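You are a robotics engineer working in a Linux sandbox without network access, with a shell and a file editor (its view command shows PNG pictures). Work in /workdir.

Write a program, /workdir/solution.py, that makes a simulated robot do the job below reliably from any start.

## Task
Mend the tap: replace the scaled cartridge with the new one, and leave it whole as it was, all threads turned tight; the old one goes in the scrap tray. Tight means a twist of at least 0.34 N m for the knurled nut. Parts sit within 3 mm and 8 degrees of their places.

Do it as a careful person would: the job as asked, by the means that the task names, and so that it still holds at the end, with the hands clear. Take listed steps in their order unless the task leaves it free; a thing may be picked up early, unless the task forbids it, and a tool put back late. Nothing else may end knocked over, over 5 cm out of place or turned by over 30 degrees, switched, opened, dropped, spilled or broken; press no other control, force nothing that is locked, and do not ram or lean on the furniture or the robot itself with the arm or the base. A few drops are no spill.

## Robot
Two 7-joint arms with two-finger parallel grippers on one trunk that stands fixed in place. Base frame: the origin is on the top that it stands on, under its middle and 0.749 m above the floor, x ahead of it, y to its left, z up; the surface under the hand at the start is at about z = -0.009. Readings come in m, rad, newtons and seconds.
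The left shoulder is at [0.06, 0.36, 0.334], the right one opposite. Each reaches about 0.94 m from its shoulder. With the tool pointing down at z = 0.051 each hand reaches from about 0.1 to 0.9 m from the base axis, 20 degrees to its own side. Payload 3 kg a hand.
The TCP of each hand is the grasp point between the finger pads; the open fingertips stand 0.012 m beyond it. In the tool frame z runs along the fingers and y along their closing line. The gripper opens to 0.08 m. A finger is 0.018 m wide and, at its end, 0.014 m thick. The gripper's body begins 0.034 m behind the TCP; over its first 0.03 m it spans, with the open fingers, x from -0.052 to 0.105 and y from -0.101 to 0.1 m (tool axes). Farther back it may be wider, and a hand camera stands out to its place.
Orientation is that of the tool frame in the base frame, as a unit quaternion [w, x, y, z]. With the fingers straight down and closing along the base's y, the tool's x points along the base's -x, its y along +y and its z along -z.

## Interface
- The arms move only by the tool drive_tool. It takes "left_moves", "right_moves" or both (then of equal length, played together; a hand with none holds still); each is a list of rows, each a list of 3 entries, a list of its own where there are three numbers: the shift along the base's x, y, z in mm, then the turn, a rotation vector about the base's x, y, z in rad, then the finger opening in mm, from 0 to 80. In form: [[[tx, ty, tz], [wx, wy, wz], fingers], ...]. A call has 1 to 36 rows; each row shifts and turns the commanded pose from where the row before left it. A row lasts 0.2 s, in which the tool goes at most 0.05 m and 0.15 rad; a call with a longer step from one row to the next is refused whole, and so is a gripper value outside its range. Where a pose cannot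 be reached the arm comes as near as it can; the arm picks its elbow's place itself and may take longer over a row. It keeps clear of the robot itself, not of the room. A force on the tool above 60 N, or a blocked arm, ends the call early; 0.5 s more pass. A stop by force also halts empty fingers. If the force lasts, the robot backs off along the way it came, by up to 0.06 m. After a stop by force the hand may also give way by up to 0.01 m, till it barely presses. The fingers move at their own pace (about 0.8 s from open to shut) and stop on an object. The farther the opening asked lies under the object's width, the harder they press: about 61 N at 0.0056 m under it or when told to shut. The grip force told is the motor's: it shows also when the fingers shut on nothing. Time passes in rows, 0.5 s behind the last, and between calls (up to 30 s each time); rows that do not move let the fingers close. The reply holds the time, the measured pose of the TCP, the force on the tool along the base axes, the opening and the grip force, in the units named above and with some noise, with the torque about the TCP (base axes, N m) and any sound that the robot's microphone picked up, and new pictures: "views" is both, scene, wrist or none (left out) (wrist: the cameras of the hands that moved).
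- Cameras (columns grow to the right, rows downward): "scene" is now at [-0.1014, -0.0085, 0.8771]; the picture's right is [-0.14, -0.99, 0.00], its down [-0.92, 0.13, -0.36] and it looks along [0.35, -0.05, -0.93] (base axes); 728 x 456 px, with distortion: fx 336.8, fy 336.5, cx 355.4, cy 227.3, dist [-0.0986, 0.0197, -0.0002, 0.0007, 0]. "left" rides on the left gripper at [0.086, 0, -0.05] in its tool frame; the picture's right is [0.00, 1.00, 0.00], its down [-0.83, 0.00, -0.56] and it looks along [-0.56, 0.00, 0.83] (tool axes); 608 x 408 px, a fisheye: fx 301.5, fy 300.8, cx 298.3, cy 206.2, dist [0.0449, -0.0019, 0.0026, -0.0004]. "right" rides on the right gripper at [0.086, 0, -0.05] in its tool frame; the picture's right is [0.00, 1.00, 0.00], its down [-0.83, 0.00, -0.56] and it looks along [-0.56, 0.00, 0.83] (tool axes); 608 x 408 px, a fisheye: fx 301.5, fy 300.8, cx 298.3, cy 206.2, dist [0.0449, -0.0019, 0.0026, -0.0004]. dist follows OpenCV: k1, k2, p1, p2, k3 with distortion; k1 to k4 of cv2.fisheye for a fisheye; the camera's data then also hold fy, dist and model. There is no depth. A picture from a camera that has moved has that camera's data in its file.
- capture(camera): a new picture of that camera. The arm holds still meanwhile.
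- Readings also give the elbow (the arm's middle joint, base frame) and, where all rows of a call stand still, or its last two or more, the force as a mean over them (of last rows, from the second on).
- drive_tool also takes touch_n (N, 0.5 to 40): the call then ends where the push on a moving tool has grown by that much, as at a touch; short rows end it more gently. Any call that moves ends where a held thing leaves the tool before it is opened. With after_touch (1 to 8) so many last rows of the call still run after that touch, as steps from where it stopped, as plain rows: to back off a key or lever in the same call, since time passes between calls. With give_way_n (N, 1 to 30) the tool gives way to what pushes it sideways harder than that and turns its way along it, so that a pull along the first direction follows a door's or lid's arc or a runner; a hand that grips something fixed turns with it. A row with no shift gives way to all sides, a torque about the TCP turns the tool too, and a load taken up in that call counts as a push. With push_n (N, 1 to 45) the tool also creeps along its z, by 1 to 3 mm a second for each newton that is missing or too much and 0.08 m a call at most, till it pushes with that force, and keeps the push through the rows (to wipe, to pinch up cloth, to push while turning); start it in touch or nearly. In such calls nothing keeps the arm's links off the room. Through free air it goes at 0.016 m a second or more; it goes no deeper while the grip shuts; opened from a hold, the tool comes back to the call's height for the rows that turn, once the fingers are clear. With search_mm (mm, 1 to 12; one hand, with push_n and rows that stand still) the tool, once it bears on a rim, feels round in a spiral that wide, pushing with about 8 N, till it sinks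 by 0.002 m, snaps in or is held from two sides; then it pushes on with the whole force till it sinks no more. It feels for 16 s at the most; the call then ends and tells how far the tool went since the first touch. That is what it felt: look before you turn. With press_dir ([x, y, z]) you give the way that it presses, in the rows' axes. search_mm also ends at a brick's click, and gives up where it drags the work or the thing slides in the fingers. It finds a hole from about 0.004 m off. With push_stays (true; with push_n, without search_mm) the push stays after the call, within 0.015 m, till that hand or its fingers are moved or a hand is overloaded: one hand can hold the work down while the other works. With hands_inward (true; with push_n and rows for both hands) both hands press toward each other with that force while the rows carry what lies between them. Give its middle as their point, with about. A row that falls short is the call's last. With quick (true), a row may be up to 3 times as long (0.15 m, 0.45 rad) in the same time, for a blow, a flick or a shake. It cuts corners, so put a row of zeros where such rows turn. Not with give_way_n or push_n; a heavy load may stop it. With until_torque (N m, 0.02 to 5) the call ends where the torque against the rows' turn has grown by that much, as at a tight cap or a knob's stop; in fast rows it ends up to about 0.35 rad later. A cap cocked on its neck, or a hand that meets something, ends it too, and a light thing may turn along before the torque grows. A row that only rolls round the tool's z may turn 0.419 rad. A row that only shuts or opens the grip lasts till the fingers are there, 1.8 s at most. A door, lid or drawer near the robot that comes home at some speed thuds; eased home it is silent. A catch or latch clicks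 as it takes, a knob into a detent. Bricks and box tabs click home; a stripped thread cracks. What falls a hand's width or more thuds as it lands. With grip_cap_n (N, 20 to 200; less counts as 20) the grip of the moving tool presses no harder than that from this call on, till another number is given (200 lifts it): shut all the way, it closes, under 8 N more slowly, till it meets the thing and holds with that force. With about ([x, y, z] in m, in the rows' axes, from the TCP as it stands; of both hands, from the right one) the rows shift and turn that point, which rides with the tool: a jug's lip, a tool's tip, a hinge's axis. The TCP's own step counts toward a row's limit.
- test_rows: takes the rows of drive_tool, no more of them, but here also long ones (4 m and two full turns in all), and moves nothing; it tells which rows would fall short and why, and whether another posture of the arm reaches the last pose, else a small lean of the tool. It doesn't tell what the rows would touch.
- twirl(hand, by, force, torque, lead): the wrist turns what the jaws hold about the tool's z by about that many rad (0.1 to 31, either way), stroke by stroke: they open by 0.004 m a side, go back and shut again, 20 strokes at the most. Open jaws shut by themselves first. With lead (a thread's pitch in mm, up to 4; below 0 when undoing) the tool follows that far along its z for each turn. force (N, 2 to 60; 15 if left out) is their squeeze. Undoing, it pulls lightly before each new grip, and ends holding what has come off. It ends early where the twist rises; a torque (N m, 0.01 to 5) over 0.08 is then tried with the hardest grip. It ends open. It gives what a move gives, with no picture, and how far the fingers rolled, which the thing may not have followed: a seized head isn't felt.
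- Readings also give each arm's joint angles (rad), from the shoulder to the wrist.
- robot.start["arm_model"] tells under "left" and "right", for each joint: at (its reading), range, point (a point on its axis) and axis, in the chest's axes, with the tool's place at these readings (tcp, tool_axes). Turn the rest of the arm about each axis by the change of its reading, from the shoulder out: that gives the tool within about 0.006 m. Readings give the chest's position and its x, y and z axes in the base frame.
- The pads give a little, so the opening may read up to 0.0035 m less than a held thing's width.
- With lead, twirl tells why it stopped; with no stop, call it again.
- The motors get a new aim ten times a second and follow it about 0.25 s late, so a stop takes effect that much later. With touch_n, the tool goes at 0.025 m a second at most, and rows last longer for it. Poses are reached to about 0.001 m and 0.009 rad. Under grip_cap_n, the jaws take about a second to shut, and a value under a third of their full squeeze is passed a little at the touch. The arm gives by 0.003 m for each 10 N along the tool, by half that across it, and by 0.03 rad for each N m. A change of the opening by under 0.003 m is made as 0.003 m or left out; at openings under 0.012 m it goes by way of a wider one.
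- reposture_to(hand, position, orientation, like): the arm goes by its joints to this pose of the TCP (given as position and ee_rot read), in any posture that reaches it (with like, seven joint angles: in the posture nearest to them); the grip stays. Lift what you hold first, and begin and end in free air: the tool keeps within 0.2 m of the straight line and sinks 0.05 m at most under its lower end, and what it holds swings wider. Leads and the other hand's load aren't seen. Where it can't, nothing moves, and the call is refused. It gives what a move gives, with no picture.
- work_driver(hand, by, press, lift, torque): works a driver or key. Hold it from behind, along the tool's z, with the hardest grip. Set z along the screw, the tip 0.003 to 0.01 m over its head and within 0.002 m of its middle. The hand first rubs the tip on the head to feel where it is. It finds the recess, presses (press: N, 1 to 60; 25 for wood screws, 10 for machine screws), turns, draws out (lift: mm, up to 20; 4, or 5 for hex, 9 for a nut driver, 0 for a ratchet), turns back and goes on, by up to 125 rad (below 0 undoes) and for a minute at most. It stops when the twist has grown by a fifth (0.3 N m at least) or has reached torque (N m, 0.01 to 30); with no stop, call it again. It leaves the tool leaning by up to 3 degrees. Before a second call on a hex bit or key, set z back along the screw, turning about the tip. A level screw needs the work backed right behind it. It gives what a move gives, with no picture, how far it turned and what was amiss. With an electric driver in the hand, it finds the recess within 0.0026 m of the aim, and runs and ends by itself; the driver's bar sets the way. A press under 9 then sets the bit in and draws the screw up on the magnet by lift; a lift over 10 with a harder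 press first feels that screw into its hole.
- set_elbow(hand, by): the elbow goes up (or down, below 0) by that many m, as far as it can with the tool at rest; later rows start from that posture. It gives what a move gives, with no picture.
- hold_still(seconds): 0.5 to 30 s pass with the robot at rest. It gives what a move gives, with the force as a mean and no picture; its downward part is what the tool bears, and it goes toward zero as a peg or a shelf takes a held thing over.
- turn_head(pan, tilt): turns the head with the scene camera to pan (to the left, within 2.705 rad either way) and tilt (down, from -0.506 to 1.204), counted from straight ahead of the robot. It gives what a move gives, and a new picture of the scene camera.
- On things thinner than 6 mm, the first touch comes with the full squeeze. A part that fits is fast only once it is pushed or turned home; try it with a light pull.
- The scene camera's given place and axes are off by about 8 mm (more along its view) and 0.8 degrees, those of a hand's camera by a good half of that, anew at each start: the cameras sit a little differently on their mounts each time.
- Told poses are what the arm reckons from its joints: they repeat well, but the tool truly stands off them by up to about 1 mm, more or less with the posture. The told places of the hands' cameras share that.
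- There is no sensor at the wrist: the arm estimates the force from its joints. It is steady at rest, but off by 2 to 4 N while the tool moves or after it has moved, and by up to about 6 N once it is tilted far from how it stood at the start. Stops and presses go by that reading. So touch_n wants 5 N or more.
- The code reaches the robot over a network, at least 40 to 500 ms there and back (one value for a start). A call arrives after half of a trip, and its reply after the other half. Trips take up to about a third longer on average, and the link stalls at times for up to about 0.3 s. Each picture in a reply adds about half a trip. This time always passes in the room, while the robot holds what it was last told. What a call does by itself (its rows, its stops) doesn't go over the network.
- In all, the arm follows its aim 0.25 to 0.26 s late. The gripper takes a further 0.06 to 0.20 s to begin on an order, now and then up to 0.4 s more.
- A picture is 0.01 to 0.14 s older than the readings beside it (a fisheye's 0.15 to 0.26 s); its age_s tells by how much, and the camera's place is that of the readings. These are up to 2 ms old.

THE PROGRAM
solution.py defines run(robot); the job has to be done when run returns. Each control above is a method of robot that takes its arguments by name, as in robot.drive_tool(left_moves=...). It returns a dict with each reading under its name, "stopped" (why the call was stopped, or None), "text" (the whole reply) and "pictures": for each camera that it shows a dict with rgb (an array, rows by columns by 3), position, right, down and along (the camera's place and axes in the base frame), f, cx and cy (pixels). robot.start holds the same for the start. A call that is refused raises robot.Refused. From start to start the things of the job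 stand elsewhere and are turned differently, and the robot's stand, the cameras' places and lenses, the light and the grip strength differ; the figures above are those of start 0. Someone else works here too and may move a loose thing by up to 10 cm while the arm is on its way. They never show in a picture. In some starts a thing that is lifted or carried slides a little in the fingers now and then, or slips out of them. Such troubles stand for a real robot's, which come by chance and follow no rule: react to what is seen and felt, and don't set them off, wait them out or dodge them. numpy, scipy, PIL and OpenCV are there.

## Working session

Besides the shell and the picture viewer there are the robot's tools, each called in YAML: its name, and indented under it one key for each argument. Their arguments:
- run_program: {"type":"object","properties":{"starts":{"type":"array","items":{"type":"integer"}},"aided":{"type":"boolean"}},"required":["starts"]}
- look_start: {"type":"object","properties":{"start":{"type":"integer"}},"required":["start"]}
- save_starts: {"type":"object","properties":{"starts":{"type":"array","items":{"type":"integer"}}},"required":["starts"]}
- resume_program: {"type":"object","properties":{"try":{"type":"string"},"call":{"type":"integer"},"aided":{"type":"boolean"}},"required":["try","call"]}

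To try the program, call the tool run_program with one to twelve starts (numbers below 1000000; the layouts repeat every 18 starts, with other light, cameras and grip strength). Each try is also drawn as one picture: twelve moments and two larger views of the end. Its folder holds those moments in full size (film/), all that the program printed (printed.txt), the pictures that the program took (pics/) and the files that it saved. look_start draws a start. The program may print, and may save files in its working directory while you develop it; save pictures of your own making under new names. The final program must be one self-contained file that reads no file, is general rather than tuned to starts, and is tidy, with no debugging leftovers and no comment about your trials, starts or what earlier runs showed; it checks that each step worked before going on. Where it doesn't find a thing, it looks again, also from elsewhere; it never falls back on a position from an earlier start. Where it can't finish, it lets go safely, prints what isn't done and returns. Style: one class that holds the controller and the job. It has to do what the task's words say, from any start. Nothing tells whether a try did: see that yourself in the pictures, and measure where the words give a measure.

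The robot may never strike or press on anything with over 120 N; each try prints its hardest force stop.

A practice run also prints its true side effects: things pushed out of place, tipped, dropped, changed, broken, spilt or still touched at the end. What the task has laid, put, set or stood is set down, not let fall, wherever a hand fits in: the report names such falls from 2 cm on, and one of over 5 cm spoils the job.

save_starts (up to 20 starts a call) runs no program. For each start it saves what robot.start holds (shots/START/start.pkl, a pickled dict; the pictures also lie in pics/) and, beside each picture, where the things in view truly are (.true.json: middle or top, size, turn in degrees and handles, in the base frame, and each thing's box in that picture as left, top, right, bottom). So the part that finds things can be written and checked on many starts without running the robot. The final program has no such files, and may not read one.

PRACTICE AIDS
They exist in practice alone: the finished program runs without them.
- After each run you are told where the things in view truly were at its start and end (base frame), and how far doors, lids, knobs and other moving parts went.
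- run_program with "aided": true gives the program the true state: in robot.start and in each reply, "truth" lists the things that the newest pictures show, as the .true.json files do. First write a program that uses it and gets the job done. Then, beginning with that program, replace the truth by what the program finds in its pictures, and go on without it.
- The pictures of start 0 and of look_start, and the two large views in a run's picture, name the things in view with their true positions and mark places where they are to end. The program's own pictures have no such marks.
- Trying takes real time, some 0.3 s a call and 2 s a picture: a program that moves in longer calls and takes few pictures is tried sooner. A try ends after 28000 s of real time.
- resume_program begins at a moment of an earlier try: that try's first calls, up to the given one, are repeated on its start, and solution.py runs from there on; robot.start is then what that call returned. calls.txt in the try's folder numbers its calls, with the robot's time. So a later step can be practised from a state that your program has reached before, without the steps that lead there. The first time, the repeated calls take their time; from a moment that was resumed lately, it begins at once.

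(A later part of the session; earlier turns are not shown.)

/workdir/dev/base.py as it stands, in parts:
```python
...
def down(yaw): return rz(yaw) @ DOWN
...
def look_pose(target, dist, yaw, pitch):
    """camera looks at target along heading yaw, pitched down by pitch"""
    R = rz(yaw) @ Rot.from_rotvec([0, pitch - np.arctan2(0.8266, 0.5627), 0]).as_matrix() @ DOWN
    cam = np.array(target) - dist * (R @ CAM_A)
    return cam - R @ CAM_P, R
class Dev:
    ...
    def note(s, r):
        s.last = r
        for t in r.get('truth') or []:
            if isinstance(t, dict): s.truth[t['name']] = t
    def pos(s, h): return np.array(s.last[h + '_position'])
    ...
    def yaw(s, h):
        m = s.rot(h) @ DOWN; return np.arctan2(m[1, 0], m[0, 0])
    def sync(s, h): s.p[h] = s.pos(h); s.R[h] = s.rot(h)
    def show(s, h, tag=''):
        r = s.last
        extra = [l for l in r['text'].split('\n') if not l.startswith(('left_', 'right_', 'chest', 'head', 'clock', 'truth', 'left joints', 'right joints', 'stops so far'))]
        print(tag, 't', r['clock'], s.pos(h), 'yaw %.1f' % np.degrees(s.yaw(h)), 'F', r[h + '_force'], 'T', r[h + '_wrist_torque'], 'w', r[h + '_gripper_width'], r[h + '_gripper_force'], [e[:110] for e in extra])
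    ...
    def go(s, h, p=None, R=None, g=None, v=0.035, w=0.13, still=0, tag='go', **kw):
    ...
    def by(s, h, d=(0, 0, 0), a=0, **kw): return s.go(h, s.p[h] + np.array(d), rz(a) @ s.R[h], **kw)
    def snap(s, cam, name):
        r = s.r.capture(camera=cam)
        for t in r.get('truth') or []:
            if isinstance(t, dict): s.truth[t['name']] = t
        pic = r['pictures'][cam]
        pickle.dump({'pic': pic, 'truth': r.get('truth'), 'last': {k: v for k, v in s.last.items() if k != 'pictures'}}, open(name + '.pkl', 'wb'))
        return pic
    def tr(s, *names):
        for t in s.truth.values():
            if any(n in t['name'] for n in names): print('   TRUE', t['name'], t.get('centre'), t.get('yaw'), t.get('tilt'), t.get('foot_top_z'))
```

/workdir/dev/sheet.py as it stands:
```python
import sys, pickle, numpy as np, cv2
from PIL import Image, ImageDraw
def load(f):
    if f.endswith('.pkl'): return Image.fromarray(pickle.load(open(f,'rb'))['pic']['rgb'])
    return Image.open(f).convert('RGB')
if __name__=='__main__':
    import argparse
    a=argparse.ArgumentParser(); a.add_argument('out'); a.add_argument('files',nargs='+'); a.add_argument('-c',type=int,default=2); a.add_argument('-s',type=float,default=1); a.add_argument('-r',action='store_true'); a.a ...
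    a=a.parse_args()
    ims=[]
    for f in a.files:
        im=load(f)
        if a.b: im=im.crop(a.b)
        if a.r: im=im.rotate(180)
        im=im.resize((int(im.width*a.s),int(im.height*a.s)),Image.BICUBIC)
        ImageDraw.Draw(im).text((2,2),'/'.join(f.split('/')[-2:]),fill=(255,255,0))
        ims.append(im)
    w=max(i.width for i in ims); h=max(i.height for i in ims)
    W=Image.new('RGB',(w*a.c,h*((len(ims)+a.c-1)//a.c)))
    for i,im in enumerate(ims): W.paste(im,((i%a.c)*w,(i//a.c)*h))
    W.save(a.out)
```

View /workdir/runs/009_start1/film.png

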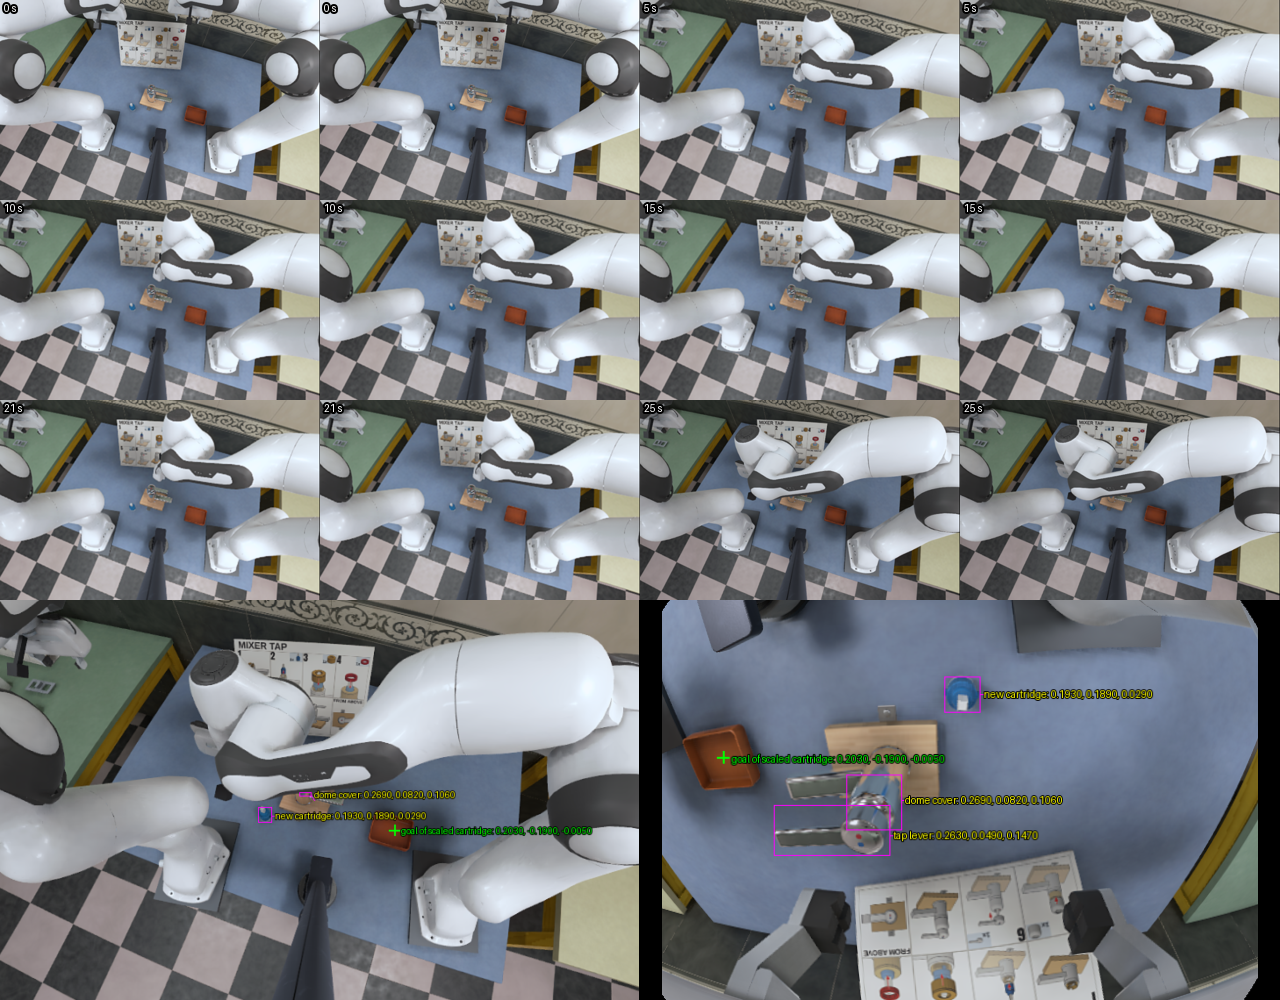

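```bash
cd /workdir
cat > dev/e7.py <<'EOF'
def run(robot):
    d = Dev(robot); h = 'right'
    for k, pan in enumerate((1.5, -1.5)):
        r = robot.turn_head(pan=pan, tilt=0.5); pickle.dump({'pic': r['pictures']['scene']}, open('c%d.pkl' % k, 'wb'))
    robot.turn_head(pan=0, tilt=1.15)
    d.go('left', [0.35, 0.7, 0.45], down(0.8)); d.go('left', [0.02, 0.82, 0.45], down(1.6)); print(d.last['left_joint angles'])
    d.go(h, [0.3, 0.0, 0.3], down(np.radians(60)))
    import re
    for c in ((0.085, 0.171), (0.105, 0.221), (0.112, 0.085), (0.149, 0.172), (0.087, -0.159), (0.284, -0.26), (0.167, -0.11)):
      for tilt in (0, 0.5, -0.5):
        out = []
        for y in (-90, -45, 0, 45, 90, 135):
            R0 = down(np.radians(y))
            rows = [[[0, 0, 0], [0, 0, float(np.radians(y - 60))], 40], [[0, 0, -100], list(map(float, R0[:, 1] * tilt)), 40], [[(c[0] - 0.3) * 1000, c[1] * 1000, -60], [0, 0, 0], 40], [[0, 0, -85], [0, 0, 0], 40]]
            t = robot.test_rows(right_moves=rows)['text']
            m = re.search(r'\(row (\d): (.*?); short by (\S+)', t)
            out.append('%d:' % y + ('OK' if not m else m[1] + m[2].replace('the arm would meet the ', '')[:7] + m[3] + ('*' if 'another' in t else '')))
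        print(c, tilt, ' '.join(out))
    c = np.array([0.193, 0.189])
    d.go(h, [*c, 0.2], down(np.radians(-13)))
    for k, y in enumerate((-13, 32, 77, 122)):
        y = np.radians(y); u = np.array([np.cos(y), np.sin(y)])
        d.go(h, [*(c + 0.0 * u), 0.145], down(y)); d.snap(h, 'b%d' % (k))
    y = np.radians(-13); u = np.array([np.cos(y), np.sin(y)])
    d.go(h, R=down(np.radians(77))); d.go(h, R=down(np.radians(-13))); d.go(h, R=down(np.radians(-58))); d.snap(h, 'b4')
    y = np.radians(-58); u = np.array([np.cos(y), np.sin(y)])
    d.go(h, [*(c + 0.003 * u), 0.046], g=50); d.snap(h, 'b5'); d.tr('new')
    d.go(h, g=0, still=2, grip_cap_n=30); d.snap(h, 'b6'); d.tr('new')
    d.go(h, [*c, 0.3]); d.snap(h, 'x'); d.tr('new')
    d.go(h, [0.36, 0.0, 0.4], down(np.radians(0)))
    d.go(h, R=Rot.from_rotvec([np.radians(80), 0, 0]).as_matrix() @ down(0))
    p, R = look_pose([0.36, 0.05, 0.39], 0.16, np.radians(-90), np.radians(35))
    d.go('left', [0.35, 0.7, 0.45], down(0.8))
    d.go('left', [0.42, 0.4, 0.45], down(np.radians(-90)))
    d.go('left', p, R); d.snap('left', 'b7'); d.snap('scene', 'b8'); d.tr('new')
EOF
cat dev/base.py dev/e7.py > solution.py
```

```text
(no output)
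```

run_program:
  starts: [1]
  aided: true

```text
start 1: the program crashed; ended at 83 s after 150 calls; force stops 0; side effects: mt new is still touched; picture: runs/010_start1/film.png
truly, at the start (base frame, m): new cartridge middle [0.193, 0.189, 0.029], turned 167.0 degrees; tap lever middle [0.263, 0.049, 0.147], turned -99.0 degrees; dome cover middle [0.269, 0.082, 0.106], turned -99.0 degrees; scrap top [0.203, -0.19, -0.005], turned -98.0 degrees; mixer tap leaflet middle [0.597, 0.141, 0.121], turned -86.0 degrees
truly, at the end (base frame, m): new cartridge middle [0.192, 0.191, 0.196], turned 166.0 degrees; tap lever middle [0.263, 0.049, 0.147], turned -99.0 degrees; dome cover middle [0.269, 0.082, 0.106], turned -99.0 degrees; scrap top [0.203, -0.19, -0.005], turned -98.0 degrees; mixer tap leaflet middle [0.597, 0.141, 0.121], turned -86.0 degrees; scrap tray middle [0.203, -0.19, 0.004], turned -98.0 degrees
6, 0.5] T [0.13, 0.13, 0.02] w 0.0799 0.0 []
go t 66.8 [0.1929 0.1893 0.1447] yaw 122.0 F [-0.4, -1.4, -0.1] T [0.15, 0.03, -0.13] w 0.0799 0.0 []
go t 69.5 [0.1931 0.189  0.1446] yaw 76.9 F [-0.7, -1.1, -0.3] T [0.3, -0.05, 0.09] w 0.0799 0.0 []
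go t 72.9 [0.1929 0.1891 0.1447] yaw -12.9 F [-0.1, -1.4, 0.7] T [0.31, -0.1, -0.06] w 0.0799 0.0 []
go t 75.2 [0.1934 0.1888 0.145 ] yaw -58.0 F [-0.4, -0.7, 0.1] T [0.14, -0.06, 0.07] w 0.0799 0.1 []
go t 77.2 [0.194  0.1867 0.0451] yaw -57.8 F [-0.3, -1.5, -0.5] T [0.36, 0.01, -0.15] w 0.0502 0.0 []
   TRUE new cartridge [0.193, 0.189, 0.029] 167.0 0 [-0.009, 0.068]
go t 80.3 [0.194  0.1863 0.0455] yaw -57.8 F [0.0, -1.2, -0.2] T [0.29, 0.02, -0.18] w 0.0218 26.9 []
   TRUE new cartridge [0.193, 0.189, 0.029] 167.0 0 [-0.009, 0.068]
go t 82.8 [0.1933 0.188  0.2123] yaw -57.9 F [-0.4, -0.7, -1.4] T [0.24, -0.04, 0.16] w 0.0218 26.4 ['right hand out of reach, approached as far as the arm can: row 6 (row 6: the arm would meet the other arm; sho']
clock: 82.8
left_position: [0.02, 0.8192, 0.4501]
left_ee_rot: [0.0, 0.716, -0.698, 0.0]
left_force: [0.7, -0.6, 0.1]
left_wrist_torque: [0.15, 0.09, 0.05]
left_gripper_width: 0.0799
left_gripper_force: 0.0
left_joint angles: [-0.833, -0.428, -0.688, 2.098, -0.271, 1.391, 0.171]
left_elbow: [-0.0281, 0.3412, 0.6478]
right_position: [0.1933, 0.188, 0.2123]
right_ee_rot: [0.0, 0.484, 0.875, -0.001]
right_force: [-0.4, -0.7, -1.4]
right_wrist_torque: [0.24, -0.04, 0.16]
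right_gripper_width: 0.0218
right_gripper_force: 26.4
right_joint angles: [2.286, 0.356, -0.988, 2.126, 0.394, 0.855, 2.072]
right_elbow: [0.012, -0.2, 0.6149]
right hand out of reach, approached as far as the arm can: row 6 (row 6: the arm would meet the other arm; short by 0.024 m and 0.0 rad)
right joints allow a turn about the tool's z of: [0.175, -1.047]
chest position: [0.0, -0.0001, 0.334]
chest axes: [[1.0, 0.0, 0.0], [0.0, 1.0, 0.0], [0.0, 0.0, 1.0]]
head pan, tilt: [0.0, 1.15]
Traceback (most recent call last):
  File "solution.py", line 93, in run
    d.go(h, [*c, 0.3]); d.snap(h, 'x'); d.tr('new')
    ~~~~^^^^^^^^^^^^^^
  File "solution.py", line 52, in go
    print(s.last['text']); raise RuntimeError('reach')
                           ^^^^^^^^^^^^^^^^^^^^^^^^^^^
RuntimeError: reach
```

```bash
cd /workdir; grep -E "^[({]|TRUE" runs/010_start1/printed.txt | cut -c1-330 | head -30;  python3 dev/sheet.py pics/a.png runs/010_start1/b[0-7].pkl -r -s 2 -c 4 -b 210 110 400 380; python3 dev/sheet.py pics/b.png runs/010_start1/c[01].pkl -s 0.8;  tail -1 runs/010_start1/calls.txt
```

```text
(0.085, 0.171) 0 -90:3robot's0.171 -45:4robot's0.085* 0:4robot's0.064 45:OK 90:OK 135:OK
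(0.085, 0.171) 0.5 -90:3robot's0.015* -45:OK 0:4robot's0.065 45:3other a0.048 90:3other a0.126 135:3other a0.103
(0.085, 0.171) -0.5 -90:2robot's0.012 -45:3robot's0.152 0:3robot's0.081 45:OK 90:OK 135:OK
(0.105, 0.221) 0 -90:3robot's0.185 -45:3other a0.05 0:3other a0.047 45:3other a0.047 90:3other a0.047 135:3other a0.047
(0.105, 0.221) 0.5 -90:4robot's0.009 -45:4robot's0.009 0:3robot's0.016 45:3other a0.064 90:3other a0.146 135:3other a0.157
(0.105, 0.221) -0.5 -90:2robot's0.012 -45:3other a0.158 0:3other a0.034 45:3robot's0.013 90:OK 135:OK
(0.112, 0.085) 0 -90:3robot's0.107* -45:3robot's0.011* 0:OK 45:OK 90:OK 135:OK
(0.112, 0.085) 0.5 -90:OK -45:OK 0:OK 45:OK 90:3other a0.036* 135:OK
(0.112, 0.085) -0.5 -90:2robot's0.012* -45:3robot's0.097* 0:3robot's0.032* 45:4robot's0.069 90:OK 135:OK
(0.149, 0.172) 0 -90:3robot's0.118* -45:OK 0:OK 45:OK 90:OK 135:OK
(0.149, 0.172) 0.5 -90:OK -45:OK 0:OK 45:4robot's0.068 90:3other a0.081 135:3other a0.093
(0.149, 0.172) -0.5 -90:2robot's0.012 -45:3robot's0.092 0:4robot's0.065 45:OK 90:OK 135:OK
(0.087, -0.159) 0 -90:3joint 40.075* -45:3joint 40.075* 0:3joint 40.075 45:3joint 40.075* 90:3joint 40.075 135:3joint 40.075*
(0.087, -0.159) 0.5 -90:3joint 40.155 -45:3joint 40.108 0:3joint 40.019* 45:OK 90:OK 135:OK
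(0.087, -0.159) -0.5 -90:2robot's0.012* -45:OK 0:3joint 20.101 45:3robot's0.057 90:3joint 40.155 135:3joint 40.108
(0.284, -0.26) 0 -90:3joint 40.028* -45:3joint 40.028* 0:3joint 40.028* 45:3joint 40.028* 90:3joint 40.028* 135:3joint 40.028*
(0.284, -0.26) 0.5 -90:3joint 40.111* -45:OK 0:OK 45:OK 90:OK 135:3robot's0.05*
(0.284, -0.26) -0.5 -90:2robot's0.012* -45:3joint 20.04* 0:3joint 40.12* 45:3robot's0.006* 90:3joint 40.117* 135:OK
(0.167, -0.11) 0 -90:OK -45:OK 0:OK 45:OK 90:OK 135:OK
(0.167, -0.11) 0.5 -90:3joint 40.053* -45:3joint 40.017* 0:OK 45:OK 90:OK 135:OK
(0.167, -0.11) -0.5 -90:2robot's0.012* -45:OK 0:3joint 40.017* 45:4robot's0.085* 90:OK 135:3joint 40.019*
   TRUE new cartridge [0.193, 0.189, 0.029] 167.0 0 [-0.009, 0.068]
   TRUE new cartridge [0.193, 0.189, 0.029] 167.0 0 [-0.009, 0.068]
150 82.8 s drive_tool
```

View /workdir/pics/a.png

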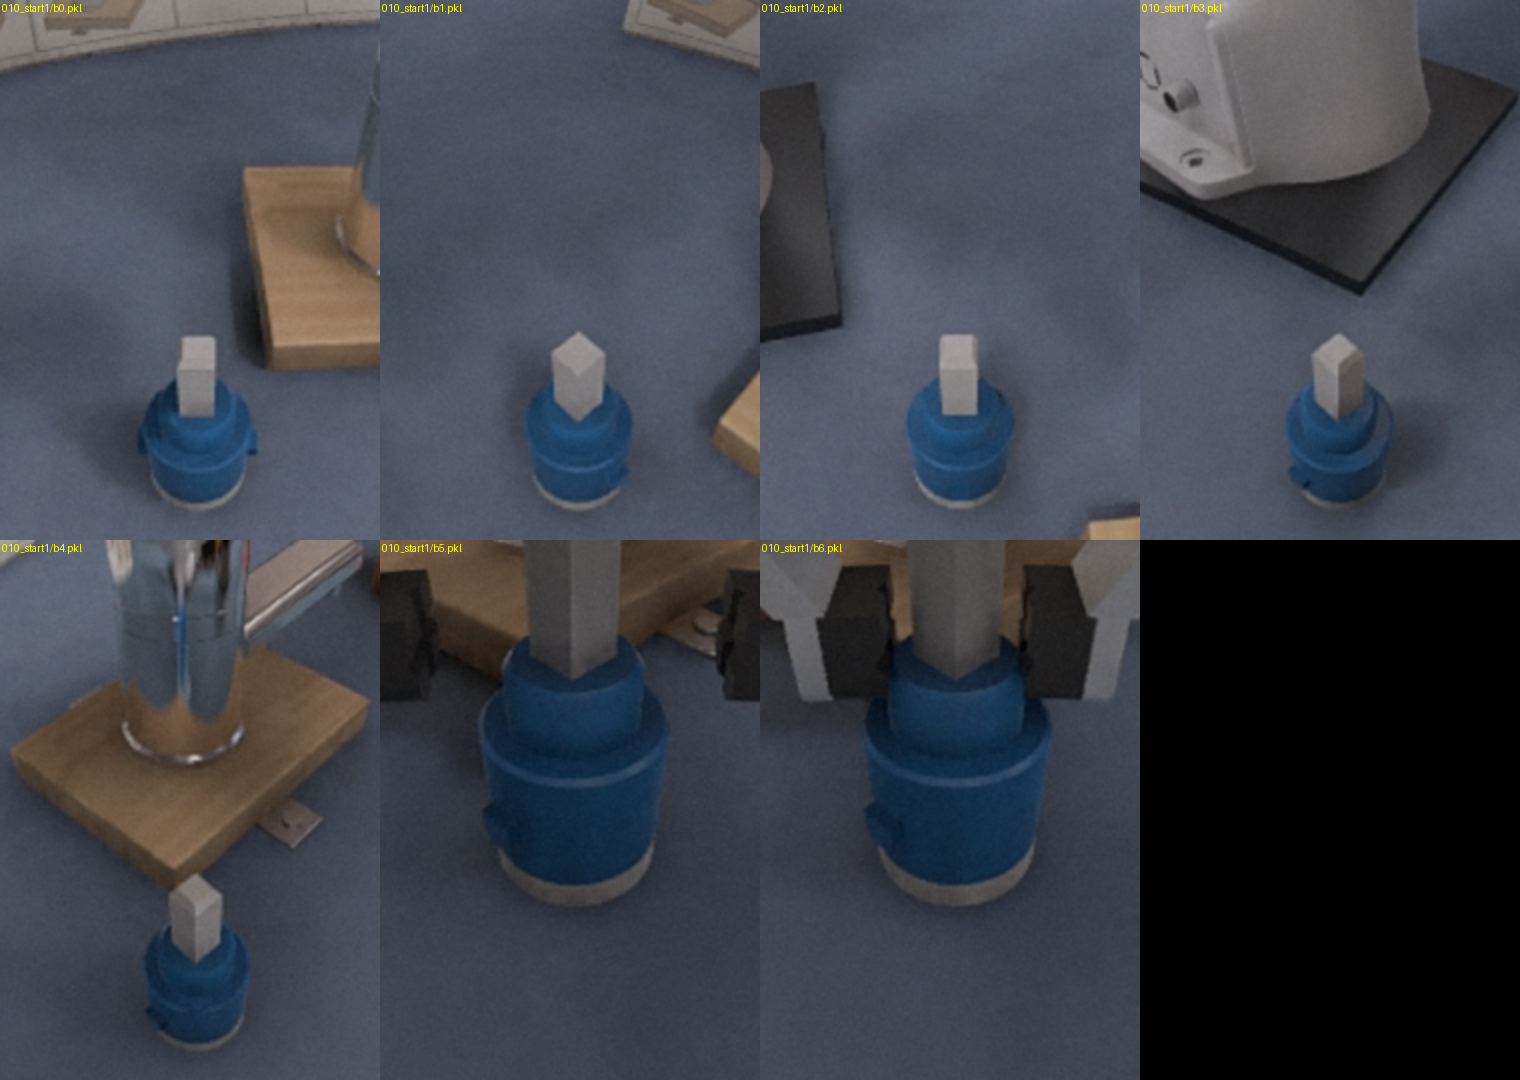

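View /workdir/pics/b.png

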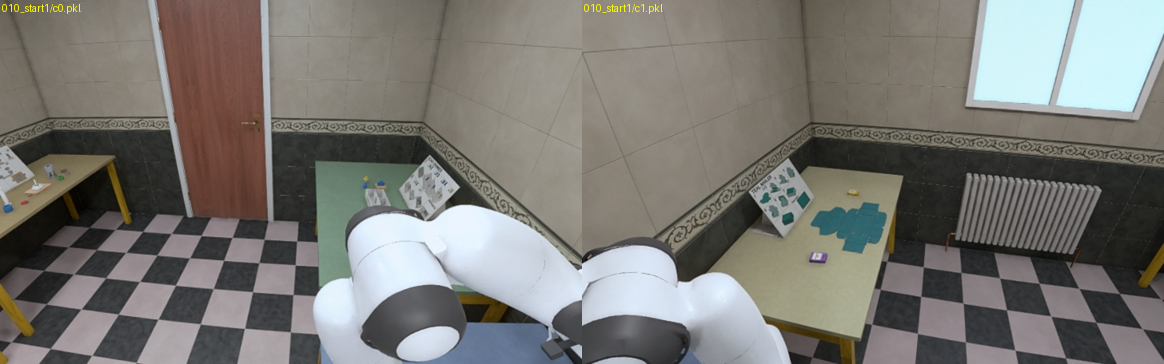

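```bash
cd /workdir
cat > dev/e8.py <<'EOF'
def run(robot):
    d = Dev(robot); h = 'right'; d.g[h] = 0
    d.go(h, [0.28, 0.12, 0.25]); d.snap(h, 'x'); d.tr('new')
    d.go(h, [0.36, 0.0, 0.4], down(np.radians(0)))
    d.go(h, R=Rot.from_rotvec([np.radians(80), 0, 0]).as_matrix() @ down(0))
    p, R = look_pose([0.36, 0.05, 0.39], 0.16, np.radians(-90), np.radians(35))
    d.go('left', [0.35, 0.7, 0.45], down(0.8))
    d.go('left', [0.42, 0.4, 0.45], down(np.radians(-90)))
    d.go('left', p, R); d.snap('left', 'b7'); d.snap('right', 'b8'); d.tr('new')
    d.go('left', [0.42, 0.4, 0.45], down(np.radians(-90)))
    d.go(h, [0.40, 0.0, 0.45], down(np.radians(-90)))
    p, R = look_pose([0.40, 0.0, 0.47], 0.2, np.radians(-90), np.radians(20))
    d.go('left', p, R); d.snap('left', 'b9')
    d.go('left', [0.42, 0.3, 0.5])
    d.go(h, R=down(0)); d.snap('left', 'ba')
EOF
cat dev/base.py dev/e8.py > solution.py
```

```text
(no output)
```

resume_program:
  try: "010_start1"
  call: 150
  aided: true

```text
start 1: the program ran to its end; ended at 118 s after 16 calls; force stops 0; side effects: mt new is still touched; picture: runs/011_start1/film.png
truly, at the start (base frame, m): new cartridge middle [0.193, 0.189, 0.029], turned 167.0 degrees; tap lever middle [0.263, 0.049, 0.147], turned -99.0 degrees; dome cover middle [0.269, 0.082, 0.106], turned -99.0 degrees; scrap top [0.203, -0.19, -0.005], turned -98.0 degrees; mixer tap leaflet middle [0.597, 0.141, 0.121], turned -86.0 degrees
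truly, at the end (base frame, m): new cartridge middle [0.397, 0.0, 0.434], turned -136.0 degrees; tap lever middle [0.263, 0.049, 0.147], turned -99.0 degrees; dome cover middle [0.269, 0.082, 0.106], turned -99.0 degrees; scrap top [0.203, -0.19, -0.005], turned -98.0 degrees; mixer tap leaflet middle [0.597, 0.141, 0.121], turned -86.0 degrees
go t 84.4 [0.2796 0.1198 0.25  ] yaw -57.8 F [-0.6, -0.5, -1.4] T [0.17, -0.26, 0.06] w 0.0218 26.3 []
   TRUE new cartridge [0.278, 0.123, 0.234] 167.0 0 [0.195, 0.273]
go t 87.2 [ 0.3608 -0.0009  0.4009] yaw -0.0 F [-0.9, -0.7, -1.3] T [0.18, -0.16, -0.06] w 0.0218 25.8 []
go t 90.2 [ 0.3597 -0.001   0.4006] yaw -0.1 F [-2.0, 1.3, 1.9] T [-0.46, -0.25, 0.03] w 0.0218 26.2 []
go t 93.2 [0.3509 0.7002 0.4501] yaw 46.0 F [-0.7, -0.1, -0.2] T [0.08, -0.11, -0.1] w 0.0799 0.2 []
go t 97.8 [0.4208 0.4002 0.45  ] yaw -89.9 F [0.2, 0.7, -0.5] T [0.08, 0.08, -0.11] w 0.0799 0.1 []
go t 100.6 [0.3598 0.0827 0.4652] yaw -89.9 F [-0.9, 0.8, -1.5] T [0.02, -0.1, -0.09] w 0.0799 0.0 []
   TRUE new cartridge [0.356, 0.015, 0.398] -171.0 80 [0.366, 0.43]
go t 104.4 [0.4207 0.401  0.4495] yaw -89.8 F [0.1, -1.0, -0.5] T [0.23, -0.07, -0.08] w 0.0799 0.1 []
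go t 108.6 [ 0.4    -0.      0.4501] yaw -90.0 F [-0.9, -1.1, -1.9] T [0.21, -0.2, -0.05] w 0.0218 26.6 []
go t 111.5 [0.4006 0.0897 0.548 ] yaw -89.5 F [0.3, 0.0, -1.3] T [-0.04, 0.06, -0.22] w 0.0799 0.0 []
go t 114.2 [0.4207 0.3016 0.4994] yaw -89.7 F [-0.2, -0.1, -1.1] T [0.09, -0.17, -0.07] w 0.0799 0.0 []
go t 117.6 [ 0.4    -0.0002  0.4503] yaw -0.2 F [-0.4, -0.8, -0.2] T [0.12, -0.12, -0.1] w 0.0218 26.6 []
```

```bash
cd /workdir; python3 dev/sheet.py pics/a.png runs/011_start1/b[79].pkl -r -s 2 -c 2 -b 130 0 470 408
```

```text
(no output)
```

View /workdir/pics/a.png

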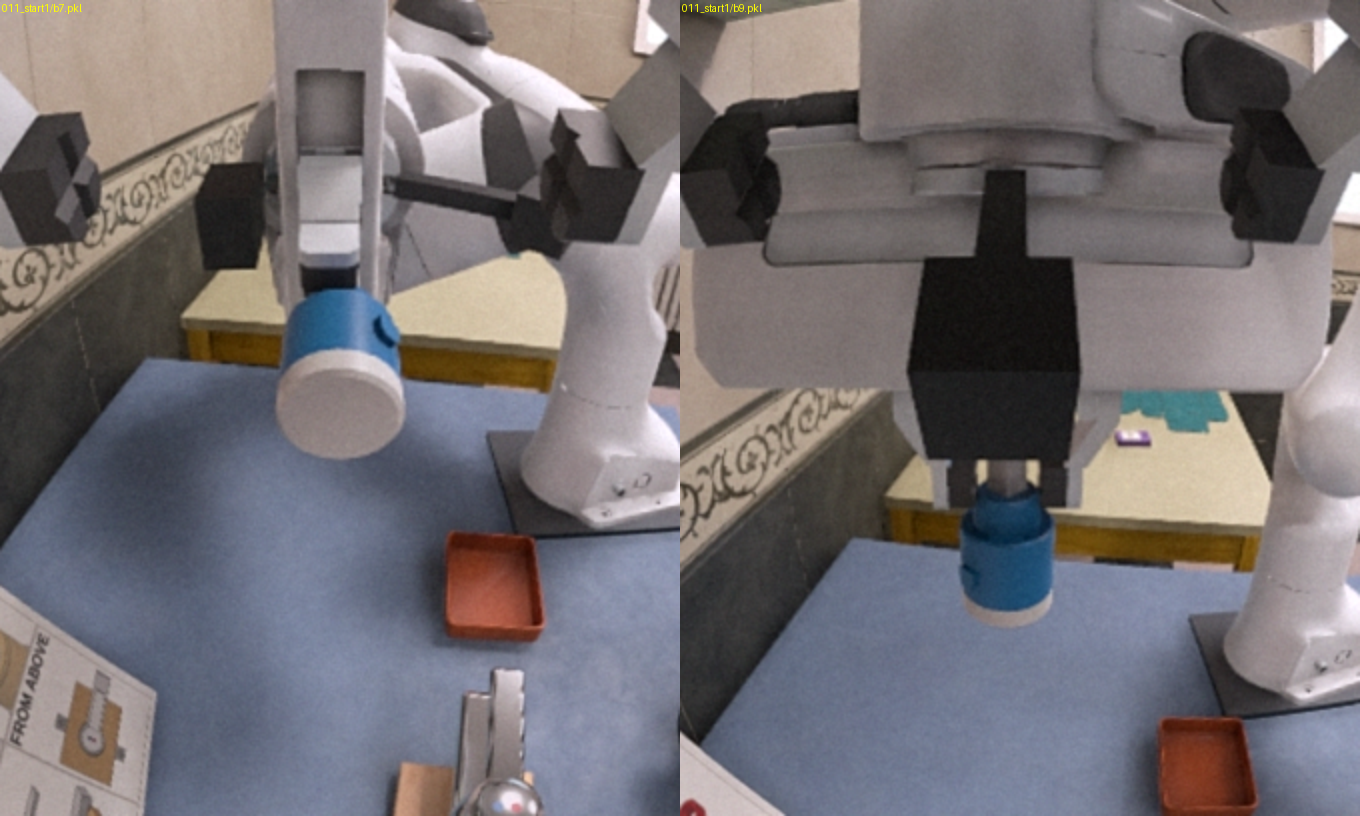

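```bash
cd /workdir
cat >> dev/base.py <<'EOF'
    def fine(s, h, p, n=2):
        for i in range(n):
            e = np.array(p) - s.pos(h)
            if np.linalg.norm(e) < 0.0003: break
            s.go(h, s.p[h] + e, tag='fine')
    def views(s, h, c, z, name, yaws=(-20, 40, 100, 160, 220), tilt=True):
        k = 0
        for y in yaws:
            s.go(h, [c[0], c[1], z], down(np.radians(y)), w=0.149); s.snap(h, '%s_%d' % (name, k)); k += 1
        s.go(h, R=down(np.radians(81)), w=0.4)
        if tilt:
            R0 = down(np.radians(30)); u = -R0[:, 0]
            s.go(h, np.array([c[0], c[1], z - 0.01]) - 0.03 * u, Rot.from_rotvec(-0.45 * R0[:, 1]).as_matrix() @ R0); s.snap(h, '%s_%d' % (name, k)); k += 1
            s.go(h, np.array([c[0], c[1], z - 0.01]) + 0.04 * u, Rot.from_rotvec(0.4 * R0[:, 1]).as_matrix() @ R0); s.snap(h, '%s_%d' % (name, k)); k += 1
            s.go(h, [c[0], c[1], z], down(np.radians(81)))
    def drive(s, h, rows, tag='drive', **kw):
        s.note(s.r.drive_tool(**{h + '_moves': [[list(map(float, a)), list(map(float, b)), float(c)] for a, b, c in rows]}, **kw))
        for a, b, c in rows:
            s.p[h] = s.p[h] + np.array(a) / 1000; s.R[h] = Rot.from_rotvec(b).as_matrix() @ s.R[h]; s.g[h] = c
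        if s.last['stopped'] or 'push_n' in kw: s.sync(h)
        s.show(h, tag)
EOF
cat > dev/e9.py <<'EOF'
def run(robot):
    d = Dev(robot); h = 'right'
    tap = np.array([0.2688, 0.0823]); Y = np.radians(81); R = down(Y); Z = [0, 0, 0]
    d.go('left', [0.35, 0.7, 0.45], down(0.8)); d.go('left', [0.02, 0.82, 0.45], down(1.6))
    d.go(h, [0.3, 0.0, 0.3], R)
    d.views(h, tap, 0.26, 'far'); d.views(h, tap, 0.195, 'lever')
    for k, t in enumerate((0.4, -0.4)):
        d.go(h, [*tap, 0.22], Rot.from_rotvec(t * R[:, 0]).as_matrix() @ R); d.snap(h, 'roll_%d' % k)
    d.go(h, [0.40, -0.1, 0.2], down(np.radians(0))); d.go(h, [0.40, -0.1, 0.03])
    for g in (80, 60, 40, 20, 0):
        d.go(h, g=g); d.snap(h, 'finger_%d' % g)
    d.go(h, [0.40, -0.1, 0.2], g=80); d.go(h, [*tap, 0.2], R)
    def take(z, g, cap, name):
        d.go(h, [*tap, z + 0.04], R, g=g); d.go(h, [*tap, z], v=0.01); d.fine(h, [*tap, z]); d.snap(h, name + '_open'); d.go(h, g=0, grip_cap_n=cap); d.snap(h, name + '_grip')
    def park(xy, z, g, name):
        d.go(h, [*tap, 0.2], v=0.015); d.snap(h, name + '_up'); d.go(h, [*xy, 0.2], R); d.go(h, [*xy, z + 0.01]); d.snap(h, name + '_low'); d.go(h, [*xy, z - 0.008], touch_n=6, v=0.002)
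        d.go(h, g=g); d.snap(h, name + '_rel'); d.by(h, [0, 0, 0.04]); d.snap(h, name + '_off'); d.go(h, [*xy, 0.2]); d.snap(h, name + '_high')
    take(0.147, 70, 200, 'lev'); park([0.40, 0.27], 0.008, 70, 'lev')
    d.views(h, tap, 0.18, 'dome')
    take(0.118, 75, 30, 'dom'); park([0.42, 0.10], 0.025, 75, 'dom')
    d.views(h, tap, 0.18, 'ring')
    take(0.1265, 55, 20, 'rin'); park([0.42, -0.02], 0.004, 55, 'rin')
    d.views(h, tap, 0.18, 'nut')
    d.go(h, R=down(np.radians(10)))
    d.go(h, [*tap, 0.1175], g=58, v=0.015); d.fine(h, [*tap, 0.1175])
    S = np.radians(150); n = 7; dz = 1.5 * S / 2 / np.pi / n
    for i in range(12):
        d.drive(h, [[Z, Z, 0]], grip_cap_n=200)
        d.drive(h, [[[0, 0, 0], [0, 0, S / n], 0]] * n + [[[0, 0, dz * n + 2], Z, 0], [Z, Z, 0], [Z, Z, 0]], tag='undo')
        d.snap(h, 'x'); d.tr('nut')
        if d.last['right_mean force'][2] > -3.5 and i > 6: break
        d.drive(h, [[[0, 0, -2], Z, 0], [Z, Z, 56]] + [[Z, [0, 0, -S / n], 56]] * n)
    park([0.42, -0.12], 0.022, 65, 'nu')
    d.views(h, tap, 0.18, 'old')
    take(0.137, 30, 200, 'ol'); park([0.34, -0.08], 0.055, 40, 'ol')
    d.views(h, tap, 0.13, 'neck')
    d.go(h, [*tap, 0.2])
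EOF
cat dev/base.py dev/e9.py > solution.py
```

```text
(no output)
```

run_program:
  starts: [1]
  aided: true

```text
start 1: the program ran to its end; ended at 382 s after 257 calls; force stops 0; side effects: none; picture: runs/012_start1/film.png
truly, at the start (base frame, m): new cartridge middle [0.193, 0.189, 0.029], turned 167.0 degrees; tap lever middle [0.263, 0.049, 0.147], turned -99.0 degrees; dome cover middle [0.269, 0.082, 0.106], turned -99.0 degrees; scrap top [0.203, -0.19, -0.005], turned -98.0 degrees; mixer tap leaflet middle [0.597, 0.141, 0.121], turned -86.0 degrees
truly, at the end (base frame, m): new cartridge middle [0.193, 0.189, 0.029], turned 167.0 degrees; scald stop ring middle [0.421, -0.02, -0.005], turned -99.0 degrees; tap lever middle [0.396, 0.237, 0.008], turned -100.0 degrees; knurled nut middle [0.42, -0.121, 0.004], turned -58.0 degrees; dome cover middle [0.422, 0.1, 0.013], turned -99.0 degrees; scaled cartridge middle [0.342, -0.079, 0.029], turned -99.0 degrees; scrap top [0.203, -0.19, -0.005], turned -98.0 degrees; scrap tray middle [0.203, -0.19, 0.004], turned -98.0 degrees; mixer tap leaflet middle [0.597, 0.141, 0.121], turned -86.0 degrees
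T [0.4, 0.16, 0.18] w 0.0644 0.1 []
go t 333.7 [0.2695 0.0829 0.1798] yaw 81.1 F [-0.1, -1.8, -0.6] T [0.14, -0.12, 0.01] w 0.0644 0.1 []
go t 335.2 [0.2695 0.0827 0.177 ] yaw 81.2 F [-0.4, -1.8, -0.9] T [0.34, -0.17, 0.0] w 0.0304 0.0 []
go t 337.0 [0.27   0.0829 0.1364] yaw 81.2 F [0.0, -1.6, -0.7] T [0.31, -0.05, 0.18] w 0.0304 0.0 []
fine t 338.0 [0.2684 0.0825 0.1369] yaw 81.2 F [-0.6, -2.6, -0.5] T [0.34, -0.16, 0.19] w 0.0304 0.0 []
fine t 339.0 [0.2683 0.0827 0.1369] yaw 81.2 F [-0.6, -2.6, -0.4] T [0.34, -0.15, 0.19] w 0.0304 0.0 []
go t 340.8 [0.2685 0.0815 0.1369] yaw 81.2 F [-1.0, -2.0, -0.2] T [0.15, -0.08, 0.16] w 0.0096 50.1 []
go t 343.1 [0.2697 0.0826 0.1997] yaw 81.2 F [0.6, -3.2, -2.2] T [0.56, -0.04, 0.08] w 0.0096 50.5 []
go t 345.6 [ 0.3411 -0.0799  0.1995] yaw 81.2 F [0.0, -1.4, -0.7] T [0.23, 0.0, 0.29] w 0.0096 49.6 []
go t 347.2 [ 0.3411 -0.0795  0.0643] yaw 81.2 F [0.8, -3.0, -1.0] T [0.33, 0.12, 0.02] w 0.0096 50.0 []
go t 349.9 [ 0.3415 -0.0797  0.0545] yaw 81.2 F [-0.2, -2.4, 1.0] T [0.39, 0.09, 0.05] w 0.0096 50.3 ['stopped in row 7 (right hand): the force on the tool changed by as much as was asked; the commanded pose now l']
go t 351.3 [ 0.3416 -0.0797  0.0545] yaw 81.2 F [-0.1, -2.2, 0.7] T [0.37, 0.05, 0.05] w 0.0396 0.0 []
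go t 352.9 [ 0.3413 -0.0794  0.0949] yaw 81.2 F [0.0, -1.9, -0.6] T [0.39, -0.02, 0.06] w 0.0396 0.0 []
go t 354.9 [ 0.34   -0.0804  0.2007] yaw 81.2 F [-0.7, -1.6, -0.5] T [0.29, -0.04, 0.05] w 0.0396 0.1 []
go t 358.5 [0.2687 0.082  0.1302] yaw -20.5 F [0.6, -2.2, -0.1] T [0.46, 0.06, 0.24] w 0.0396 0.0 []
go t 361.3 [0.2686 0.0815 0.1303] yaw 40.1 F [-0.6, -1.9, -1.0] T [0.28, -0.22, 0.2] w 0.0396 0.1 []
go t 364.3 [0.2685 0.0816 0.1305] yaw 99.8 F [0.5, -1.6, -0.8] T [0.23, -0.02, 0.03] w 0.0396 0.1 []
go t 367.1 [0.2689 0.082  0.1303] yaw 160.0 F [-0.3, -2.2, -0.6] T [0.36, -0.01, 0.11] w 0.0396 0.0 []
go t 369.9 [0.2683 0.0818 0.1303] yaw -140.1 F [-0.7, -1.6, 0.0] T [0.17, -0.17, 0.0] w 0.0396 0.1 []
go t 372.5 [0.2692 0.0815 0.1307] yaw 80.4 F [-0.1, -2.3, -1.6] T [0.3, -0.2, 0.03] w 0.0396 0.0 []
go t 374.9 [0.2431 0.0666 0.1215] yaw 29.5 F [-0.7, -2.8, -0.1] T [0.29, -0.16, 0.37] w 0.0396 0.1 []
go t 377.6 [0.3039 0.1016 0.1208] yaw 30.1 F [-0.5, -1.6, -0.2] T [0.38, 0.11, 0.01] w 0.0396 0.0 []
go t 380.4 [0.2693 0.0817 0.1306] yaw 81.0 F [-0.8, -1.2, 0.8] T [0.23, -0.16, 0.13] w 0.0396 0.0 []
go t 381.7 [0.2696 0.0821 0.2006] yaw 80.9 F [0.9, -1.6, -1.3] T [0.37, 0.09, 0.22] w 0.0396 0.0 []
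```

```bash
cd /workdir; grep -E "^(undo|drive|fine)|TRUE|heard" runs/012_start1/printed.txt | cut -c1-150 | head -60;  python3 dev/sheet.py pics/a.png runs/012_start1/*_{up,rel,off}.pkl -r -s 1 -c 5 -b 150 30 450 408; tail -1 runs/012_start1/calls.txt
```

```text
fine t 86.5 [0.2685 0.0822 0.1475] yaw 80.8 F [-1.4, -1.3, -0.2] T [0.11, -0.13, 0.0] w 0.07 0.1 []
fine t 87.5 [0.2684 0.0823 0.1475] yaw 80.9 F [-1.2, -1.0, -0.3] T [0.09, -0.12, -0.01] w 0.07 0.0 []
fine t 134.8 [0.2689 0.0819 0.1181] yaw 81.2 F [0.1, -1.9, 0.8] T [0.16, -0.07, 0.01] w 0.0756 0.0 []
fine t 135.8 [0.2687 0.0826 0.1178] yaw 81.2 F [-0.8, -1.1, 0.7] T [0.24, -0.21, -0.11] w 0.0756 0.0 []
go t 140.6 [0.2703 0.0826 0.1993] yaw 81.2 F [-1.0, -1.3, -1.0] T [0.33, -0.21, -0.04] w 0.0512 27.7 ['heard: pop']
fine t 181.9 [0.2692 0.0824 0.1267] yaw 80.8 F [-1.0, -1.7, -0.6] T [0.2, -0.14, -0.03] w 0.0545 0.0 []
fine t 182.9 [0.2681 0.0824 0.1265] yaw 80.8 F [-1.1, -1.6, -0.9] T [0.26, -0.15, 0.06] w 0.0545 0.1 []
fine t 232.1 [0.269  0.0818 0.1179] yaw 10.0 F [-1.5, -2.3, 0.5] T [0.31, -0.24, -0.06] w 0.0584 0.1 []
fine t 233.1 [0.2689 0.0827 0.1175] yaw 10.0 F [-1.1, -1.5, 0.2] T [0.33, -0.16, 0.07] w 0.0584 0.1 []
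drive t 235.0 [0.2689 0.0827 0.1175] yaw 10.0 F [-0.7, -1.1, 0.5] T [0.34, 0.03, -0.03] w 0.0465 49.6 []
undo t 237.8 [0.2682 0.0828 0.1183] yaw 160.1 F [0.9, 0.3, -6.5] T [0.27, -0.19, -0.06] w 0.0465 49.6 []
   TRUE knurled nut [0.269, 0.082, 0.1] 51.0 0 [0.087, 0.114]
drive t 241.0 [0.2687 0.0824 0.1178] yaw 9.8 F [0.5, -2.2, 0.0] T [0.24, -0.06, 0.12] w 0.0564 0.1 []
drive t 242.9 [0.2687 0.0827 0.1179] yaw 10.2 F [0.5, -3.1, 0.8] T [0.38, -0.06, 0.09] w 0.0465 50.5 []
undo t 245.7 [0.2683 0.0827 0.1182] yaw 160.1 F [0.2, 0.4, -7.1] T [0.36, -0.37, 0.06] w 0.0465 49.7 []
   TRUE knurled nut [0.269, 0.082, 0.101] -159.0 0 [0.087, 0.114]
drive t 248.9 [0.2687 0.0825 0.1186] yaw 9.6 F [-0.2, -2.2, -0.3] T [0.37, -0.01, 0.2] w 0.0564 0.0 []
drive t 250.8 [0.2685 0.0826 0.1184] yaw 10.1 F [-0.5, -2.8, 1.2] T [0.53, -0.04, 0.17] w 0.0465 49.8 []
undo t 253.6 [0.2688 0.0826 0.1193] yaw 160.0 F [2.0, 0.3, -7.1] T [0.28, 0.17, 0.08] w 0.0465 49.8 []
   TRUE knurled nut [0.269, 0.082, 0.102] -9.0 0 [0.088, 0.115]
drive t 256.8 [0.269  0.0822 0.1196] yaw 9.6 F [-0.2, -1.0, -0.8] T [0.34, 0.02, -0.19] w 0.0568 0.0 []
drive t 258.5 [0.2688 0.0826 0.1195] yaw 10.0 F [0.0, -1.0, -0.4] T [0.19, -0.05, -0.04] w 0.0465 50.0 []
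undo t 261.3 [0.2684 0.0826 0.12  ] yaw 160.2 F [1.1, -1.0, -6.1] T [0.28, 0.03, 0.12] w 0.0465 50.0 []
   TRUE knurled nut [0.269, 0.082, 0.102] 141.0 0 [0.089, 0.116]
drive t 264.5 [0.2688 0.0821 0.1198] yaw 9.5 F [-0.3, -2.5, 0.8] T [0.28, 0.08, 0.1] w 0.0564 0.0 []
drive t 266.2 [0.2682 0.0826 0.1197] yaw 10.0 F [0.6, -2.6, 0.2] T [0.22, 0.12, 0.04] w 0.0465 49.5 []
undo t 269.1 [0.2688 0.0824 0.1203] yaw 160.0 F [0.1, -1.2, -5.4] T [0.37, -0.23, 0.1] w 0.0465 49.4 []
   TRUE knurled nut [0.269, 0.082, 0.103] -69.0 0 [0.089, 0.116]
drive t 272.3 [0.2687 0.0825 0.1202] yaw 9.6 F [-0.5, -2.5, -0.6] T [0.4, -0.17, 0.2] w 0.0564 0.2 []
drive t 274.0 [0.2688 0.0826 0.12  ] yaw 9.9 F [-0.4, -2.1, -0.3] T [0.43, -0.12, 0.22] w 0.0465 49.7 []
undo t 276.8 [0.2682 0.0827 0.1205] yaw 160.1 F [-0.4, -1.1, -4.9] T [0.35, -0.17, 0.07] w 0.0465 50.0 []
   TRUE knurled nut [0.269, 0.082, 0.103] 82.0 0 [0.09, 0.117]
drive t 280.1 [0.2688 0.0828 0.1214] yaw 9.3 F [0.5, -1.0, -1.0] T [0.22, -0.01, -0.04] w 0.0568 0.1 []
drive t 281.8 [0.2689 0.0826 0.1213] yaw 10.0 F [0.3, -2.0, -0.9] T [0.48, 0.17, 0.04] w 0.0465 49.1 []
undo t 284.6 [0.2683 0.0828 0.1217] yaw 160.1 F [0.6, -0.6, -6.6] T [0.46, 0.1, 0.08] w 0.0465 49.5 []
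   TRUE knurled nut [0.269, 0.082, 0.104] -128.0 0 [0.09, 0.118]
drive t 287.8 [0.2689 0.0824 0.1219] yaw 9.8 F [-0.2, -0.8, -0.8] T [0.3, -0.1, -0.06] w 0.0564 0.0 []
drive t 289.5 [0.2687 0.0827 0.1219] yaw 10.2 F [-0.8, -0.8, -0.4] T [0.25, -0.12, 0.06] w 0.0465 49.7 []
undo t 292.3 [0.2687 0.0828 0.1239] yaw 160.0 F [-1.0, -2.2, -1.2] T [0.28, -0.19, 0.21] w 0.0465 50.4 []
   TRUE knurled nut [0.269, 0.083, 0.106] 21.0 0 [0.092, 0.119]
fine t 338.0 [0.2684 0.0825 0.1369] yaw 81.2 F [-0.6, -2.6, -0.5] T [0.34, -0.16, 0.19] w 0.0304 0.0 []
fine t 339.0 [0.2683 0.0827 0.1369] yaw 81.2 F [-0.6, -2.6, -0.4] T [0.34, -0.15, 0.19] w 0.0304 0.0 []
257 381.7 s drive_tool
```

```bash
cd /workdir
cat > dev/e10.py <<'EOF'
def run(robot):
    d = Dev(robot); h = 'right'
    tap = np.array([0.2686, 0.0824]); Y = np.radians(81); R = down(Y); Z = [0, 0, 0]
    def fetch(xy, z, g, cap, name, R=R):
        d.go(h, [*xy, 0.2], R, g=g); d.go(h, [*xy, z + 0.02]); d.go(h, [*xy, z], v=0.01); d.fine(h, [*xy, z], 1); d.go(h, g=0, grip_cap_n=cap); d.snap(h, name + '_grip2'); d.go(h, [*xy, 0.2])
    def over(z, R=R):
        d.go(h, [*tap, 0.2], R); d.go(h, [*tap, z], v=0.015); d.fine(h, [*tap, z])
    fetch([0.1928, 0.189], 0.055, 30, 200, 'new', down(np.radians(77)))
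    over(0.17, down(Y - np.pi / 2)); d.snap(h, 'new_over'); d.tr('new')
    for z in (0.16, 0.15, 0.142, 0.132):
        d.go(h, [*d.p[h][:2], z], touch_n=8, v=0.002, tag='ins')
    d.snap(h, 'new_in'); d.tr('new'); d.go(h, g=40); d.go(h, [*tap, 0.18]); d.snap(h, 'new_off'); d.tr('new')
    d.views(h, tap, 0.17, 'seat', tilt=False)
    fetch([0.4205, -0.1205], 0.0225, 60, 200, 'nut')
    over(0.18, down(np.radians(160))); d.snap(h, 'nut_over'); d.tr('nut')
    for z in (0.16, 0.145, 0.135, 0.128, 0.118):
        d.go(h, [*d.p[h][:2], z], touch_n=8, v=0.002, tag='ins')
    d.snap(h, 'nut_in'); d.tr('nut')
    S = np.radians(150); n = 12; dz = 1.5 * S / 2 / np.pi / n
    d.drive(h, [[[0, 0, -1.5], Z, 0]])
    for i in range(7):
        d.drive(h, [[[0, 0, -dz], [0, 0, -S / n], 0]] * n + [[Z, Z, 0]] * 2, tag='screw', until_torque=0.4)
        d.snap(h, 'x'); d.tr('nut')
        if d.last['stopped']: break
        d.drive(h, [[Z, Z, 56]] + [[Z, [0, 0, S / 7], 56]] * 7)
        if i == 0: d.drive(h, [[[0, 0, 1.5], Z, 56]])
        d.drive(h, [[Z, Z, 0]], grip_cap_n=200)
    for i in range(40):
        d.drive(h, [[[0, 0, -0.02], [0, 0, -0.07], 0]], tag='tight')
        t = [d.last['right_wrist_torque'][2]] + [robot.hold_still(seconds=0.5)['right_wrist_torque'][2] for k in range(2)]
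        print('torque', round(np.degrees(d.yaw(h)), 1), t, round(np.mean(t), 2))
        if np.mean(t) > 0.7: break
    d.snap(h, 'nut_tight'); d.tr('nut')
EOF
cat dev/base.py dev/e10.py > solution.py
```

```text
(no output)
```

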